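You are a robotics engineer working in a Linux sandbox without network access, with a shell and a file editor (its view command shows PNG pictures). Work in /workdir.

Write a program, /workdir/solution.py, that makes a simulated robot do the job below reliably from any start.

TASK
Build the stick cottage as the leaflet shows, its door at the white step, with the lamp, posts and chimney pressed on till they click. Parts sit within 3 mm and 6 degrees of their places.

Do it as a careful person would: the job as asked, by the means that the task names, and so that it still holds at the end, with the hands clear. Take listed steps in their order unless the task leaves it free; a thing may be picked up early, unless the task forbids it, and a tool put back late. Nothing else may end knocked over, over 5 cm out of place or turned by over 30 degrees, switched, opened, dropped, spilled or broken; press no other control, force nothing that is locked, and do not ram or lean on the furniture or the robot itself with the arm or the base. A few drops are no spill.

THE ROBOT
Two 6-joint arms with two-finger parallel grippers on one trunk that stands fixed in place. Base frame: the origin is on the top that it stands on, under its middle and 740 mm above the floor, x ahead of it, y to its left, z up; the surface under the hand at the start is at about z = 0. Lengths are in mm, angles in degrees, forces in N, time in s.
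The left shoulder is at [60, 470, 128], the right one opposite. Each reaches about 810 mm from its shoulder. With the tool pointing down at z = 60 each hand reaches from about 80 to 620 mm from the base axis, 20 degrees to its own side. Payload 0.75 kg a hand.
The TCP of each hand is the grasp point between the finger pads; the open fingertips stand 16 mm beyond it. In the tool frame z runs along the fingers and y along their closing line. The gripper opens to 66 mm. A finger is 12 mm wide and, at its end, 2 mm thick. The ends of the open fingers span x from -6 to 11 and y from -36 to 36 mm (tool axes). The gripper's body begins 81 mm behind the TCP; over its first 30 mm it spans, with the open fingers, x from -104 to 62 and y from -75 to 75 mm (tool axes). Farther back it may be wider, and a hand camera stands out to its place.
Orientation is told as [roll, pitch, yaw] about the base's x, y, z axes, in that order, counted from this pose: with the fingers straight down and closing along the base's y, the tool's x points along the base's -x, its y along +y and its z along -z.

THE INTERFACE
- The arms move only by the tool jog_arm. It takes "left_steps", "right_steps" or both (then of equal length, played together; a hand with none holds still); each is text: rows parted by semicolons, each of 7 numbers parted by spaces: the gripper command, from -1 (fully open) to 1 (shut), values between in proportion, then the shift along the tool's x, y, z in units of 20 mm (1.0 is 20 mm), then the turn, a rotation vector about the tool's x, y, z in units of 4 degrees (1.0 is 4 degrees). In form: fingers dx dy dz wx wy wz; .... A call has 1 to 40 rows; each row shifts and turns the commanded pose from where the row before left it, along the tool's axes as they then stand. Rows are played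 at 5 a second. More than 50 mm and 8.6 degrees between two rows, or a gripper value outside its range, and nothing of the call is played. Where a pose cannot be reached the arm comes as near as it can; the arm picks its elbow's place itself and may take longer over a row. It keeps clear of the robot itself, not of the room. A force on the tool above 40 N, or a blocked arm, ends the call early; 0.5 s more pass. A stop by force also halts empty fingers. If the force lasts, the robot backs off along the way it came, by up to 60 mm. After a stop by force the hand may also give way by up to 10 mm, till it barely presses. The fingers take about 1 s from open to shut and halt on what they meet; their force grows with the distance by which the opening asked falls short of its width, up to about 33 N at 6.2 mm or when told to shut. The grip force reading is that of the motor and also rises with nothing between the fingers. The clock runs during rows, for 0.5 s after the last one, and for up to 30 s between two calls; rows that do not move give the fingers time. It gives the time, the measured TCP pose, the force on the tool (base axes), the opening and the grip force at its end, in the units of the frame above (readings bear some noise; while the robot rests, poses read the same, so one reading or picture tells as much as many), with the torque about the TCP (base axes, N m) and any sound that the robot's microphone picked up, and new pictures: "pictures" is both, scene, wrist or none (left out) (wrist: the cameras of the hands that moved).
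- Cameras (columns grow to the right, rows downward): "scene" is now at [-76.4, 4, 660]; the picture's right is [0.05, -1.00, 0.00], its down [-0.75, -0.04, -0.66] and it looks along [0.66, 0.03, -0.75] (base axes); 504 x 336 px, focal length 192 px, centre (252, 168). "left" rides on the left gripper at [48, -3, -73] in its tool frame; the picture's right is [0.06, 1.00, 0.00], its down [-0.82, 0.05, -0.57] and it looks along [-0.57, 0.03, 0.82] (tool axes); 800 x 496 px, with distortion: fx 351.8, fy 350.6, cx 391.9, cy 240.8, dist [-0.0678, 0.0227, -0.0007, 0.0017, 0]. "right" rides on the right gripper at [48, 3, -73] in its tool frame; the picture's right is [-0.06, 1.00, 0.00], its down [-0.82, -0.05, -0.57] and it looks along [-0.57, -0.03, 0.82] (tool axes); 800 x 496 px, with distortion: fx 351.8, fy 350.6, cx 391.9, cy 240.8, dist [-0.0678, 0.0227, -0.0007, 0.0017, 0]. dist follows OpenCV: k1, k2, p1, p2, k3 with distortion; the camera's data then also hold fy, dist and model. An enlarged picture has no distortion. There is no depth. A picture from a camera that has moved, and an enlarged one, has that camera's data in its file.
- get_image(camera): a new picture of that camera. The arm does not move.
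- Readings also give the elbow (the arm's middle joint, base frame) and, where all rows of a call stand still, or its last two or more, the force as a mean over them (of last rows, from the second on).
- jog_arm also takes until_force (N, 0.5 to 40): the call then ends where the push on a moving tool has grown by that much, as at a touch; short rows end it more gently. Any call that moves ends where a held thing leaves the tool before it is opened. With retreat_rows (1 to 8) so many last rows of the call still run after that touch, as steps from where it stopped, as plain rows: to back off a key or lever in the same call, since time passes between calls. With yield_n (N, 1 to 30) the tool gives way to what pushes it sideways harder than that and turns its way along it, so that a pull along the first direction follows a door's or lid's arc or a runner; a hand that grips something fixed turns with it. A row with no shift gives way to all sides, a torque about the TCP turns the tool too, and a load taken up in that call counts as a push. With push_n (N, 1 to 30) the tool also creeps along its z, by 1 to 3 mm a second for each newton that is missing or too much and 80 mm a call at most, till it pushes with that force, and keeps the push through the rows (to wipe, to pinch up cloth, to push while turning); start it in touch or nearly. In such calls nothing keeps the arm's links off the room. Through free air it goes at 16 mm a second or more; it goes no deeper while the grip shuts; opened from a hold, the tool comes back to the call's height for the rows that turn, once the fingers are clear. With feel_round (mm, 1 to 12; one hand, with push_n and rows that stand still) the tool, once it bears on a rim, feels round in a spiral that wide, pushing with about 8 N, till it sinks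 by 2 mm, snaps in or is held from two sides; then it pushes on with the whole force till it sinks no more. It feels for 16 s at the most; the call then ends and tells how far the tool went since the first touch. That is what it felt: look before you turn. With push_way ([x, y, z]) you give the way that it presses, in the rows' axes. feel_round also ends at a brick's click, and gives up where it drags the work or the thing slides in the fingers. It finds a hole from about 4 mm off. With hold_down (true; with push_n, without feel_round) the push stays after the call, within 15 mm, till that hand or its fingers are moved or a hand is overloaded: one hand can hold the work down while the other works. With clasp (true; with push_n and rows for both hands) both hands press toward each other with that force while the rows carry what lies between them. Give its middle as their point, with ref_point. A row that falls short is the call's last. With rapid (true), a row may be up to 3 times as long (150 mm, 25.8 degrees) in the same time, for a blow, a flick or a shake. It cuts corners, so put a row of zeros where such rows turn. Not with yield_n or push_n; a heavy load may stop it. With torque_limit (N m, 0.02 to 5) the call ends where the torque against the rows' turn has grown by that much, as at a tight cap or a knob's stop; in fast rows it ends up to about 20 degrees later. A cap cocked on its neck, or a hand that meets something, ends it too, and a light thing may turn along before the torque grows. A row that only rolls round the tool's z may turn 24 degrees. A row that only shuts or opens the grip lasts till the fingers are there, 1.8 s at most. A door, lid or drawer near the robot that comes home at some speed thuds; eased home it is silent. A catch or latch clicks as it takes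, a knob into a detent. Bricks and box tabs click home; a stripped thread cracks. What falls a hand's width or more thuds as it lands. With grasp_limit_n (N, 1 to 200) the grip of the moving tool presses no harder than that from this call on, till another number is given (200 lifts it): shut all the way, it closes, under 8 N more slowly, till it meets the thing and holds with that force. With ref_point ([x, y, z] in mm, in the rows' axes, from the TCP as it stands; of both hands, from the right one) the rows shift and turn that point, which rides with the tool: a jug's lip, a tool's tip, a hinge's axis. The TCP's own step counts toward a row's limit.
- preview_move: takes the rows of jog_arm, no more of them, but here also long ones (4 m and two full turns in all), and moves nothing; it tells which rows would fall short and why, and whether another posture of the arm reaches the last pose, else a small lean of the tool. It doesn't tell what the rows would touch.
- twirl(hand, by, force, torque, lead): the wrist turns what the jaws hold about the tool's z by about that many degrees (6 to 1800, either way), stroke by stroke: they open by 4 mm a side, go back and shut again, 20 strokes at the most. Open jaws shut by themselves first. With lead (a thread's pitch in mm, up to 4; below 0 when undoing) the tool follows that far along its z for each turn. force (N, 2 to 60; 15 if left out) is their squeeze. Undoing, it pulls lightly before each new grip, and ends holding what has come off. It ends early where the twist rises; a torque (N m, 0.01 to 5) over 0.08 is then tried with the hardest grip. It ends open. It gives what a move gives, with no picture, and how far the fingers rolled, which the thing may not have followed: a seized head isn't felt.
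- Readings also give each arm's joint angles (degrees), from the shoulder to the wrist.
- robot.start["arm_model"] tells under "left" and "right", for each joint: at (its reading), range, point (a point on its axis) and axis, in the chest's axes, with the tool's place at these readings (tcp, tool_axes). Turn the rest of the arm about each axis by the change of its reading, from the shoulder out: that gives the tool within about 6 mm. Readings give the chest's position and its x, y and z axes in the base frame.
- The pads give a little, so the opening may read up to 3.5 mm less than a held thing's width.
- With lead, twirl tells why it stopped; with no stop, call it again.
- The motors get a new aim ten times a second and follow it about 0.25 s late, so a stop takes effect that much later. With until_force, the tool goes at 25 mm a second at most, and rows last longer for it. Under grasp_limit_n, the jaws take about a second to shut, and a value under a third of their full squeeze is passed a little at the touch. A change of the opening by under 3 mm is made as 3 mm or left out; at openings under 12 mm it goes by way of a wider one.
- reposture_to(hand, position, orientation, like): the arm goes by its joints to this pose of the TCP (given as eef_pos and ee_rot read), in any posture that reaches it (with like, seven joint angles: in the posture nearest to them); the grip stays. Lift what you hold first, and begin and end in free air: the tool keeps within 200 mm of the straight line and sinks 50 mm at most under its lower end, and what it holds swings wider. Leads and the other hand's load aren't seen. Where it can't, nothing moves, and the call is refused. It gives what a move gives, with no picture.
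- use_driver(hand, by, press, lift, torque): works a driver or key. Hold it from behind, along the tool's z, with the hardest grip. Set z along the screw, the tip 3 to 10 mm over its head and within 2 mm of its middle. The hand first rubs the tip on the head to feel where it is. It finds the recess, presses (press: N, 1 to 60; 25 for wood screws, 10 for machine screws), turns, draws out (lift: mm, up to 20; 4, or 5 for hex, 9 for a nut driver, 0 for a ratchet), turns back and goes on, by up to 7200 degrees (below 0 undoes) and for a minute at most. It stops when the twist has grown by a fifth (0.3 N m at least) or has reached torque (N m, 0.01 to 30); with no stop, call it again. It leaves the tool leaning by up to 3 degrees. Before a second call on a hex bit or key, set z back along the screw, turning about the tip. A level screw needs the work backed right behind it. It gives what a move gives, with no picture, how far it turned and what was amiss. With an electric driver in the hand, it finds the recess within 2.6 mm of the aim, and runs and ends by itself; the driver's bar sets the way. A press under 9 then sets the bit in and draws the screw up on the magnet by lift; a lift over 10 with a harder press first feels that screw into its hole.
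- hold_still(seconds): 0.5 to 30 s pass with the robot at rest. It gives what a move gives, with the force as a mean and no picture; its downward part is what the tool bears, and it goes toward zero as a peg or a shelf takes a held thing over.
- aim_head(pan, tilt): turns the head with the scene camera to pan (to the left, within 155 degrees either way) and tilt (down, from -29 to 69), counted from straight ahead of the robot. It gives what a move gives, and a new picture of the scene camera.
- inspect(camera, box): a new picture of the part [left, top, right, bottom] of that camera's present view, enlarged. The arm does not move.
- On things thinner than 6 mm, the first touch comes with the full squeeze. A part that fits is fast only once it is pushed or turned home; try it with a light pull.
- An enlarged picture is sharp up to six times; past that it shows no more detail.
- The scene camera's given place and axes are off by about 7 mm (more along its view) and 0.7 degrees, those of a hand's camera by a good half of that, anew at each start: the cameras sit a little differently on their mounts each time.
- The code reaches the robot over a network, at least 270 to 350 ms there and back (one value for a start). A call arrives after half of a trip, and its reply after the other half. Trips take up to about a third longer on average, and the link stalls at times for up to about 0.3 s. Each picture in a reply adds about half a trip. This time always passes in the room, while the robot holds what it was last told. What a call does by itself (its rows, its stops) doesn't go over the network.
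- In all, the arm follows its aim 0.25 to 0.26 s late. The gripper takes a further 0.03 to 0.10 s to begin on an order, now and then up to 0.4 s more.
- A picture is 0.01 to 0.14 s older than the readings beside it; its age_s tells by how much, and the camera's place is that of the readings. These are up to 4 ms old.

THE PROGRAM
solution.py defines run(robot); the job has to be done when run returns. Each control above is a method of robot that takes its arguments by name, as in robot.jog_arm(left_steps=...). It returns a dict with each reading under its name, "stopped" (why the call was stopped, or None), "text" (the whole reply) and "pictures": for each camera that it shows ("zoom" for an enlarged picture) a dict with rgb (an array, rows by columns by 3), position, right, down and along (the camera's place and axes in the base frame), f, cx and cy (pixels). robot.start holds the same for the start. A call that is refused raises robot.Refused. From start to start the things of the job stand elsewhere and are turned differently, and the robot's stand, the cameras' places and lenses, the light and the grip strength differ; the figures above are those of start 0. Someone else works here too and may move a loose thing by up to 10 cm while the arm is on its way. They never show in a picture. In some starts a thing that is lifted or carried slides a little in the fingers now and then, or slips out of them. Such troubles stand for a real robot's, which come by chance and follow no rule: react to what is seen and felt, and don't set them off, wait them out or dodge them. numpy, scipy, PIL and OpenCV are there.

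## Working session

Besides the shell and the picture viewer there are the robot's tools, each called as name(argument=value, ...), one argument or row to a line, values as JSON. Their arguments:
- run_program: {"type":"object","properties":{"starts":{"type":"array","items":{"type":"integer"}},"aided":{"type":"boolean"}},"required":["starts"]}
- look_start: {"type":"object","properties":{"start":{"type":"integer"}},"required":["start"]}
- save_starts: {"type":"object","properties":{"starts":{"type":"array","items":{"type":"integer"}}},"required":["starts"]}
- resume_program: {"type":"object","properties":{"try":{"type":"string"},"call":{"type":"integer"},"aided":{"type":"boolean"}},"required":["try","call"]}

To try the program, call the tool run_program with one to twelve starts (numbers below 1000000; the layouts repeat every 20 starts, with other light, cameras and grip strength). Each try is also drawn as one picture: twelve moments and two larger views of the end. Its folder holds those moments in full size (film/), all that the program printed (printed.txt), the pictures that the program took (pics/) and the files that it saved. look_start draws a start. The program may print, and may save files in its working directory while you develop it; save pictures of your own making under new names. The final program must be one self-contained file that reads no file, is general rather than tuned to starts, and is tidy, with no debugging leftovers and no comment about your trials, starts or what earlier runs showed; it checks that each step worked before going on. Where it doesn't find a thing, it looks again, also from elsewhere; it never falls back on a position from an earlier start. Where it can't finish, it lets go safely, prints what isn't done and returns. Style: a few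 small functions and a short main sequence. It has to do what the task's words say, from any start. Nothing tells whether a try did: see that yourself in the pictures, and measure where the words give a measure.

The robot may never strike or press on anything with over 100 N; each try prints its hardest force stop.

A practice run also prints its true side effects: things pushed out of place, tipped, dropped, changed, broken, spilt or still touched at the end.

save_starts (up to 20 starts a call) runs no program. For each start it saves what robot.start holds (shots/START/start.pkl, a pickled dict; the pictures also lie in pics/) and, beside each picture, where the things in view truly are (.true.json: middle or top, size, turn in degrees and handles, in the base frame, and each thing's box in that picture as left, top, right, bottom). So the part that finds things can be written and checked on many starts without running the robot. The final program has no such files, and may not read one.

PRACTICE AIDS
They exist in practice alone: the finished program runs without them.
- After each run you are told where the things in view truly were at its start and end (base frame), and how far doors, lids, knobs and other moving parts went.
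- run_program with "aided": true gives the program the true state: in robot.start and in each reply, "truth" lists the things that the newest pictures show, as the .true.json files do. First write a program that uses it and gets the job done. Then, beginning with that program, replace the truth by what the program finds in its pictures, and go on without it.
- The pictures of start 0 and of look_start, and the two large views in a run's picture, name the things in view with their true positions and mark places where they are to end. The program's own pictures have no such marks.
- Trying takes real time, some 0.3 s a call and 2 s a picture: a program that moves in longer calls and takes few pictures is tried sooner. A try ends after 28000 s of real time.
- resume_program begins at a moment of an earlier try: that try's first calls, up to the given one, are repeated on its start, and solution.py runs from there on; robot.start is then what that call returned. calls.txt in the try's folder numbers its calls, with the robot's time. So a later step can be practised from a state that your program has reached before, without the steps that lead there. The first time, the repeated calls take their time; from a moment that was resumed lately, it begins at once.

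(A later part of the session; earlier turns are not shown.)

```bash
cd /workdir; ./lg 049_start400{0,1,2,3,4,5} | sed -E 's/ FINAL \[[^]]*\]/ F/' | cut -c1-420
```

```text
##### 049_start4000
 | look left True [23.6 12.8 0.7 0.3 0.7 -2.9 ] [0.0 0. 0.0 0. 0.0 -0. ] | look right True [19.0 6.5 1.2 1.0 0.5 2.7] [0.1 0.0 0.0 -0. 0.0 -0. ] | look left True [2.0 0.4 -0.8 -0.5 0.3 0.2] [-0. 0.0 -0.0 -0.0 0. 0.0] | look right True [0.0 -0.6 -0.4 0.1 0.1 0.3] [0.0 -0.0 -0. 0.0 0. 0.0] | scene 150 [-16.7 -8.8 5.5 -0.5 0.9 0.1]
lamp lean 0 t 20.3: | look right True [0.1 -0.3 0.3 -0.1 0.2 0.0] [0.0 0.0 0. -0.0 0.0 0. ] seen 0.99 0.0 seen 0.99 0.0 | look right False [1.5 -0.8 0.2 -0.1 0.0 0.0] [0.1 0.0 0.1 -0.0 0.0 -0. ] <5/3> in [0.2 0.5 2.1] p5(0.8,0.8,2.2) !snap p15 F 0.78
back right post lean 25 t 102.6: seen 0.68 0.0 seen 0.61 0.0 <5/4> in [0.1 0.1 4.4] p5(-1.1,0.5,2.2) !snap p15(-0.7,1.0,3.9) F 0.7
front right post lean 10 t 177.9: seen 0.62 0.0 seen 0.61 0.0 <2/2> in [-0.5 -0.5 8.0] STIRRED [-0.2 0.4 4.3] p5 !snap p15 F 0.72
back left post lean 0 t 240.9: seen 0.84 0.0 seen 0.78 0.0 <1/2> in [0.0 -1.1 8.5] STIRRED [0.4 -0.1 6.0] STIRRED [1. -0.6 7.7] STIRRED [-0.7 1.1 3.4] p5 !snap p15 F 0.7
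front left post lean 0 t 302.3: seen 0.84 0.0 seen 0.8 0.0 <2/2> in [-0.2 -0.6 7.8] STIRRED [-0.2 -0.5 7.6] STIRRED [0.5 0.3 4.1] p5 !snap p15 F 0.73
plain wall lean 20 t 377.3: seen 0.8 0.0 seen 0.81 0.0 {held change [2.24 -1.51 -2.4 -0.6 -1.51 -1.54] 0.68 5} {held change [-2.27 1.42 2.5 0.58 1.5 1.54] 0.83 5} <6/5> in [0.4 -0.2 58.0] down [-0.9 -0.3 -0.0] F 0.88
left window wall lean 0 t 468.0: seen 0.98 0.0 seen 0.86 0.0 <6/2> in [-1.0 0.3 58.7] down [0.4 -0.5 1.3] F 0.9
right window wall lean 0 t 556.0: seen 1.0 0.0 seen 1.0 0.0 <6/2> in [0.2 -0.5 56.9] down [0.4 -0.2 1.2] F 0.95
door wall lean 5 t 634.5: seen 1.0 0.0 seen 1.0 0.0 <5/4> in [-0.5 -0.8 57.2] down [-0.6 0.6 2.6] F 0.92
roof lean 15 t 719.4: seen 0.92 0.0 seen 0.93 0.0 <4/2> in [0.5 -1.3 0.8] F 0.81
chimney lean 5 t 791.1: seen 0.87 0.0 seen 0.87 0.0 <2/2> in [-0.1 0.6 5.] p5(-1.0,-0.8,4.6) p15(-1.6,-1.0,4.5) !snap p18(-1.6,-0.5,2.3) F 0.86 | CLICKS 6 t 861.9
##### 049_start4001
 | look left True [1.7 0.8 2.8 -2.4 2.5 -1.2] [0.0 0.0 0. -0. 0. 0. ] | look right True [0.8 -4.1 -1.2 -0.8 -1.7 3.9] [-0.0 -0. -0.0 -0. -0. 0. ] | look left True [-1.6 0. -0.4 -0.3 -0.2 0.2] [-0.0 0.0 -0.0 -0.0 -0. 0. ] | look right True [-1.3 -0.6 0.0 -0.1 -0.2 0.0] [-0.0 -0.0 -0. 0. -0. 0. ] | scene 150 [2.9 -3.9 5.3 -0.3 -0.2 0.1 ]
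lamp lean 5 t 20.4: | look right True [0.3 0.4 -0.0 0.0 0.0 0.0] [0.0 -0.0 -0.0 0. 0. 0.0] seen 0.98 0.0 seen 0.96 0.0 <5/2> in [-0.0 1.3 1.8] p5(0.6,1.8,3.3) p15(0.5,1.5,2.1) !snap p18 F 0.75
back right post lean 0 t 100.0: seen 0.77 0.0 seen 0.76 0.0 <3/3> in [-0.3 0.6 5.6] p5 !snap p15(-0.8,3.1,-0.3) F 0.77
front right post lean 0 t 172.2: seen 0.78 0.0 seen 0.77 0.0 <2/2> in [-0.0 -0.8 7.8] STIRRED [0.3 0.1 6.8] STIRRED [-0.1 -0.7 3.3] p5 !snap p15 F 0.75
back left post lean 0 t 239.0: seen 0.88 0.0 seen 0.82 0.0 <2/2> in [0.5 -1.2 9.9] STIRRED [-1.4 1.2 4.3] p5(-0.1,0.5,2.5) !snap p15 F 0.67
front left post lean 0 t 304.4: seen 0.76 0.0 seen 0.78 0.0 {held change [0.34 -0.07 -7.27 -0.38 -0.91 2.75] 0.69 5} {held change [0.98 -0.44 6.24 0.05 -0.13 -3.32] 0.69 5} {held change [0.54 -0.06 -6.59 -0.38 -1.33 2.51] 0.68 5} {held change [0.04 -0.11 7.03 0.27 0.8 -2.88] 0.67 5} <11/8> in [-0.4 -1.1 8.1] STIRRED [-0.5 0.2 3.9] p5 !snap p15 F 0.69
plain wall lean 0 t 432.8: seen 0.99 0.0 seen 0.99 0.0 <4/2> in [-0.2 -0.1 59.4] down [0.1 -1.0 1.2] F 0.91
left window wall lean 0 t 501.6: seen 1.0 0.0 seen 1.0 0.0 <4/3> in [-1.4 0.5 60.0] down [1.4 -0.4 1.8] F 0.93
right window wall lean 10 t 585.9: seen 1.0 0.0 seen 1.0 0.0 <3/2> in [0.6 -0.1 60.1] down [0.3 -0.1 0.2] F 0.97
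door wall lean 15 t 648.3: seen 1.0 0.0 seen 1.0 0.0 <5/3> in [-0. -0.5 59.1] down [-0.2 -0.4 0.3] F 0.95
roof lean 20 t 727.8: seen 0.48 0.272 | Looking again, for with the roof it is not where it was. | truth [] | find roof [(array([52.5, -194.5, -0.3]), 0.1, 0.3), (array([66.2, -136.3, 3.6]), 0.8, 0.0), (array([66.2, -136.2, 3.6]), 0.8, 0.0), (array([51.2, -136.3 , 85.3 ]), 0.2, 0.1), (array([57.4, -139.1, 91.
roof lean 20 t 744.9: seen 0.92 0.0 seen 0.92 0.0 <3/3> in [0.1 -0.3 3.4] F 0.83
chimney lean 15 t 822.6: seen 0.9 0.0 seen 0.9 0.0 <1/2> in [-0.1 0.3 8.2] STIRRED [0.1 0.8 8.0] STIRRED [0.3 -0.8 1.5] p5 !snap p15 F 0.84 | CLICKS 6 t 893.3
##### 049_start4002
 | look left True [0.9 7.0 2.0 -2.1 0.3 -0.9] [0.0 0.0 0. -0. 0. -0. ] | look right True [1.9 9.9 -3.0 -1.1 -1.4 1.5] [-0.0 0.0 -0.0 -0. -0.0 -0. ] | look left True [1.1 1.2 0.4 -0.3 0.1 0.1] [0.0 0.0 -0.0 -0.0 0. 0. ] | look right True [-0.9 -1.8 -0.0 0.6 -0.6 -0.5] [-0.0 -0.0 -0.0 0.0 -0.0 -0.0] | scene 150 [-3.9 -0.9 -2.4 0. 0.2 -0.0]
lamp lean 0 t 19.8: | look right True [1.1 -0.8 -1.3 -0.2 -0.1 -0.1] [-0.0 0.0 -0.0 -0.0 -0.0 -0. ] seen 0.98 0.0 seen 0.98 0.0 <2/2> in [-0.4 1.1 1.9] p5 p15 !snap p18(-1.7,-0.6,2.2) F 0.77
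back right post lean 15 t 92.1: seen 0.69 0.0 seen 0.63 0.0 <2/2> in [-0.2 -1.2 7.4] STIRRED [0.3 -0.1 5.1] p5 !snap p15 F 0.78
front right post lean 0 t 149.1: seen 0.72 0.0 seen 0.74 0.0 <5/2> in [-0.3 0.3 4.3] p5(-1.4,1.8,3.9) p15(-1.6,2.5,3.3) !snap p18(-2.0,3.2,0.3) F 0.75
back left post lean 0 t 221.0: seen 0.84 0.0 seen 0.77 0.0 <2/2> in [0.8 -0.1 7.9] STIRRED [-0.2 -0.3 5.6] p5 !snap p15 F 0.76
front left post lean 0 t 280.6: seen 0.79 0.0 seen 0.77 0.0 <1/2> in [0.8 -0.8 9.2] STIRRED [-0.3 0.3 4.7] p5 !snap p15 F 0.72
plain wall lean 10 t 337.5: seen 0.97 0.0 seen 0.84 0.0 <2/2> in [0.1 -0.2 57.2] down [-0.4 0.6 2.4] F 0.85
left window wall lean 0 t 399.0: seen 1.0 0.0 seen 0.9 0.0 <2/2> in [-0.3 0.1 58.7] down [0.6 -0.7 2.1] F 0.96
right window wall lean 0 t 471.5: seen 0.99 0.0 seen 0.94 0.0 <1/2> in [-0.9 1.8 67.0] STIRRED [-0.3 0.2 57.8] down [0.4 -0. 0.5] F 0.96
door wall lean 5 t 534.7: seen 1.0 0.0 seen 0.91 0.0 <1/2> in [0.4 0.5 58.4] down [-0.6 1.0 0.2] F 0.86
roof lean 10 t 595.1: seen 0.94 0.0 seen 0.95 0.0 <2/2> in [-1.4 -0.2 1.8] F 0.81
chimney lean 5 t 648.8: seen 0.91 0.0 seen 0.88 0.0 <2/2> in [-0.8 -0.2 7.3] STIRRED [0.0 0.1 3.5] p5 !snap p15 F 0.88 | CLICKS 6 t 718.5
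##### 049_start4003
 | look left True [5.3 -2.2 6.3 -1.7 1.6 1.7] [0.0 0. 0. -0. 0. 0. ] | look right True [3.5 -5.7 0.1 0.9 -0.2 0.0] [0.0 -0.0 -0.0 0. 0.0 0. ] | look left True [0.0 -0.0 -3.6 -0.2 0.5 -0.0] [-0.0 -0.0 -0.0 0.0 0. 0.0] | look right True [-0.3 -0.5 0.1 0.5 -0.0 -0.1] [-0. -0.0 -0. 0.0 -0. -0. ] | scene 150 [1.4 0.3 11.6 -0.1 -0.1 0.1]
lamp lean 0 t 20.3: | look right True [-1.1 0.5 -0.9 -0.1 -0.1 -0.1] [-0.0 0. -0.0 0. -0.0 -0. ] seen 0.99 0.0 seen 0.99 0.0 <1/2> in [0.3 0.2 1.8] p5 p15 !snap p18 F 0.79
back right post lean 45 t 84.7: | look left False [0.0 0.3 -1.6 0. -0.2 0.1] [-0.1 -0.0 -0.2 -0.0 -0.0 0.0] seen 0.74 0.0 seen 0.6 0.0 | look left False [-0.7 0.8 -1.4 0.1 0.0 -0.1] [0.1 0.1 -0.1 -0.0 0. -0.0] <3/2> in [-0.3 -0.5 8.4] STIRRED [-0.1 0.1 8.2] STIRRED [0.3 -1.2 7.1] STIRRED [-0. 0.1 5.6] p5(0.1,0.2,2.1) !snap p15 F 0.77
front right post lean 30 t 148.8: seen 0.77 0.0 seen 0.7 0.015 <6/2> in [1.3 -3.6 8.7] STIRRED [-0.4 1. 8.5] STIRRED [0.1 -0.1 6.7] STIRRED [-0.5 0.9 4.5] {held change [-0.66 2.11 0.1 1.71 0.69 0.41] 0.7 1} p5(-0.7,1.2,2.1) !snap p15(-1.3,2.2,0.3) F 0.8
back left post lean 20 t 228.2: seen 0.71 0.0 seen 0.78 0.0 <2/2> in [0.4 -1.6 8.6] STIRRED [0.4 -0.2 8.0] STIRRED [0.6 -0.1 8.0] STIRRED [0.6 -0.2 8.0] STIRRED [0.3 -0.1 7.8] STIRRED [-0.6 0.8 2.8] p5 !snap p15(-0.5,2.3,0.2) F 0.81
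front left post lean 0 t 299.1: seen 0.81 0.0 seen 0.8 0.0 <2/2> in [0.4 -1.3 9.1] STIRRED [0. 0.7 8.1] STIRRED [-0.3 -0.5 6.2] STIRRED [-0. -0.0 4.7] p5(-0.4,0.2,2.7) !snap p15 F 0.81
plain wall lean 35 t 364.2: seen 0.9 0.0 seen 0.82 0.0 <4/2> in [0.6 0.1 58.2] down [0.7 -0.5 -0.6] F 0.93
left window wall lean 30 t 438.6: seen 0.91 0.0 seen 0.9 0.0 <1/2> in [0.8 -0.5 59.7] down [-0.1 0.1 0.3] F 0.92
right window wall lean 0 t 505.3: seen 0.95 0.0 seen 0.95 0.0 <4/3> in [-0.7 0.2 60.0] down [-0.1 0.5 0.7] F 0.98
door wall lean 0 t 580.1: seen 0.88 0.012 seen 0.95 0.0 <3/2> in [-0.7 -1.2 57.6] down [0.1 0.8 1.1] F 0.9
roof lean 0 t 646.7: seen 0.87 0.0 seen 0.85 0.0 <4/2> in [-0.4 0.5 2.1] F 0.83
chimney lean 0 t 716.3: seen 0.95 0.0 seen 0.94 0.0 <1/2> in [0.8 0.9 7.9] STIRRED [-0.4 0.3 4.9] p5 !snap p15 F 0.92 | CLICKS 6 t 788.0
##### 049_start4004
 | look left True [7.2 3.5 1.8 -0.8 1.9 -2.8] [0.0 0. 0.0 -0. 0.0 -0. ] | look right True [1.6 1.4 -1.6 2.7 -0.9 1.8] [-0.0 -0.0 -0.0 0. -0. 0. ] | look left True [-2.2 1.4 -0.5 -0.4 -0.5 0.2] [-0.0 0.0 -0.0 -0.0 -0.0 -0. ] | look right True [-1.2 -1.6 0.4 0.5 -0.1 -0.2] [0. -0.0 -0.0 0.0 0. 0. ] | scene 150 [0.8 -2.5 4.1 -0.1 -0.1 0.1]
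lamp lean 20 t 20.0: seen 0.98 0.0 seen 0.97 0.0 <6/3> in [-0.5 1.1 2.0] p5(1.0,1.1,2.4) !snap p15 F 0.71
back right post lean 0 t 109.8: seen 0.71 0.0 seen 0.7 0.0 <2/2> in [0.4 -0.6 7.2] STIRRED [-0.1 0.1 4.7] p5(-1.0,1.0,3.4) !snap p15 F 0.75
front right post lean 0 t 170.8: seen 0.76 0.0 seen 0.81 0.0 {held change [-1.84 -0.71 -0.75 -0.52 1.25 -0.05] 0.73 5} <4/4> in [-0.7 -0.6 8.] STIRRED [-0.6 -0.6 7.9] STIRRED [-0.4 -0.7 7.9] STIRRED [0.4 0.9 1.3] p5 !snap p15 F 0.75
back left post lean 0 t 250.6: seen 0.88 0.0 seen 0.8 0.0 <2/2> in [0.1 -0.6 7.5] STIRRED [0.3 -0.5 7.4] STIRRED [-0.2 0.2 4.4] p5 !snap p15 F 0.73
front left post lean 0 t 312.9: seen 0.82 0.0 seen 0.82 0.0 {held change [-0.5 -0.13 0.15 -0.21 0.54 2.04] 0.77 5} {held change [0.97 -0.15 -0.55 -0.04 -0.58 -2.14] 0.75 5} <3/3> in [-0.3 -0.4 7.4] STIRRED [-0.0 0.2 4.3] p5 !snap p15 F 0.75
plain wall lean 0 t 382.3: seen 0.98 0.0 seen 0.88 0.0 <4/2> in [-0.2 -0.2 57.6] down [0.4 0.3 1.0] F 0.89
left window wall lean 0 t 454.8: seen 0.93 0.0 seen 0.91 0.0 <1/2> in [-1.0 -0.6 57.9] down [0.6 -0.3 0.5] F 0.89
right window wall lean 35 t 524.8: seen 0.9 0.0 seen 0.85 0.0 <6/2> in [-1.3 0.4 57.7] down [-0.2 0.5 1.6] F 0.95
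door wall lean 30 t 596.9: seen 0.85 0.0 seen 0.88 0.0 <1/2> in [-0.3 -1.0 57.4] down [-1.2 0.3 0.2] F 0.88
roof lean 35 t 655.5: seen 0.91 0.0 seen 0.87 0.0 <3/3> in [-1.0 0.6 3.5] F 0.84
chimney lean 30 t 723.7: seen 0.95 0.0 seen 0.96 0.0 <1/2> in [-0.2 0.9 8.1] STIRRED [-0.2 1.2 7.9] STIRRED [0.1 -1.7 2.2] p5 !snap p15 F 0.85 | CLICKS 6 t 792.9
##### 049_start4005
 | look left True [1.0 -4.4 -2.2 0.4 -1.5 -3.2] [-0.0 -0. -0. 0. -0. -0. ] | look right True [-4.9 0.3 1.0 4.0 0.1 -3.7] [-0.1 -0.0 -0.0 0. -0.0 0. ] | look left True [-0.7 0.6 -0.7 -0.5 0.2 0.4] [-0. -0.0 0.0 0. 0. 0.0] | look right True [0.3 -0.8 0.3 0.0 -0.0 0.0] [0. -0.0 0. 0. -0. 0.0] | scene 150 [-1.6 -0.1 -3.6 0.1 0.1 0.1]
lamp lean 0 t 19.8: | look right True [0.8 -0.2 0.6 -0.0 -0.0 0.1] [0. -0.0 0.0 0. -0.0 0.0] seen 0.99 0.0 seen 0.99 0.0 <3/2> in [-0.6 0.3 1.5] p5 p15 !snap p18 F 0.82
back right post lean 15 t 94.6: seen 0.73 0.0 seen 0.65 0.0 <4/2> in [-0.4 -1.5 8.6] STIRRED [-0.3 -0.2 8.2] STIRRED [-0.1 0.8 5.9] p5 !snap p15 F 0.73
front right post lean 5 t 163.6: seen 0.8 0.0 seen 0.74 0.0 <5/2> in [-0.4 0.1 8.6] STIRRED [0.2 -0.0 7.4] STIRRED [-0.2 1.7 3.9] p5 !snap p15 F 0.72
back left post lean 0 t 243.7: seen 0.84 0.0 seen 0.77 0.0 <3/2> in [-0.1 -0.3 6.1] STIRRED [-0.1 0.5 5.5] p5 !snap p15(-1.5,2.5,0.5) F 0.68
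front left post lean 0 t 310.9: seen 0.85 0.0 seen 0.79 0.0 <5/2> in [0.7 0.3 7.3] STIRRED [0.3 0.2 6.4] STIRRED [0.1 -0.5 5.4] p5 !snap p15 F 0.7
plain wall lean 10 t 388.0: seen 1.0 0.0 seen 0.83 0.0 <5/4> in [-0.4 -0.7 59.9] down [0.3 0.1 0.8] F 0.84
left window wall lean 0 t 476.4: seen 0.99 0.0 seen 1.0 0.0 <1/2> in [-3.3 -1.8 67.0] STIRRED [-1.8 -0.1 60.2] down [1.1 1.3 0.9] F 0.92
right window wall lean 0 t 548.1: seen 0.89 0.0 seen 1.0 0.0 <5/2> in [0.4 -0.7 58.7] down [0.0 -0.1 1.9] F 0.97
door wall lean 0 t 619.7: seen 1.0 0.0 seen 1.0 0.0 <2/2> in [-0.2 -0.3 58.7] down [0.2 1.4 1.1] F 0.95
roof lean 0 t 684.1: seen 0.88 0.0 seen 0.88 0.0 <3/2> in [-0.5 0.5 3.2] F 0.82
chimney lean 0 t 742.2: seen 0.88 0.0 seen 0.88 0.0 <1/2> in [-0.7 0.4 7.8] STIRRED [-0.5 0.6 7.8] STIRRED [-0.5 0.6 7.9] STIRRED [0.2 0.4 1.6] p5 !snap p15 F 0.85 | CLICKS 6 t 816.7
```

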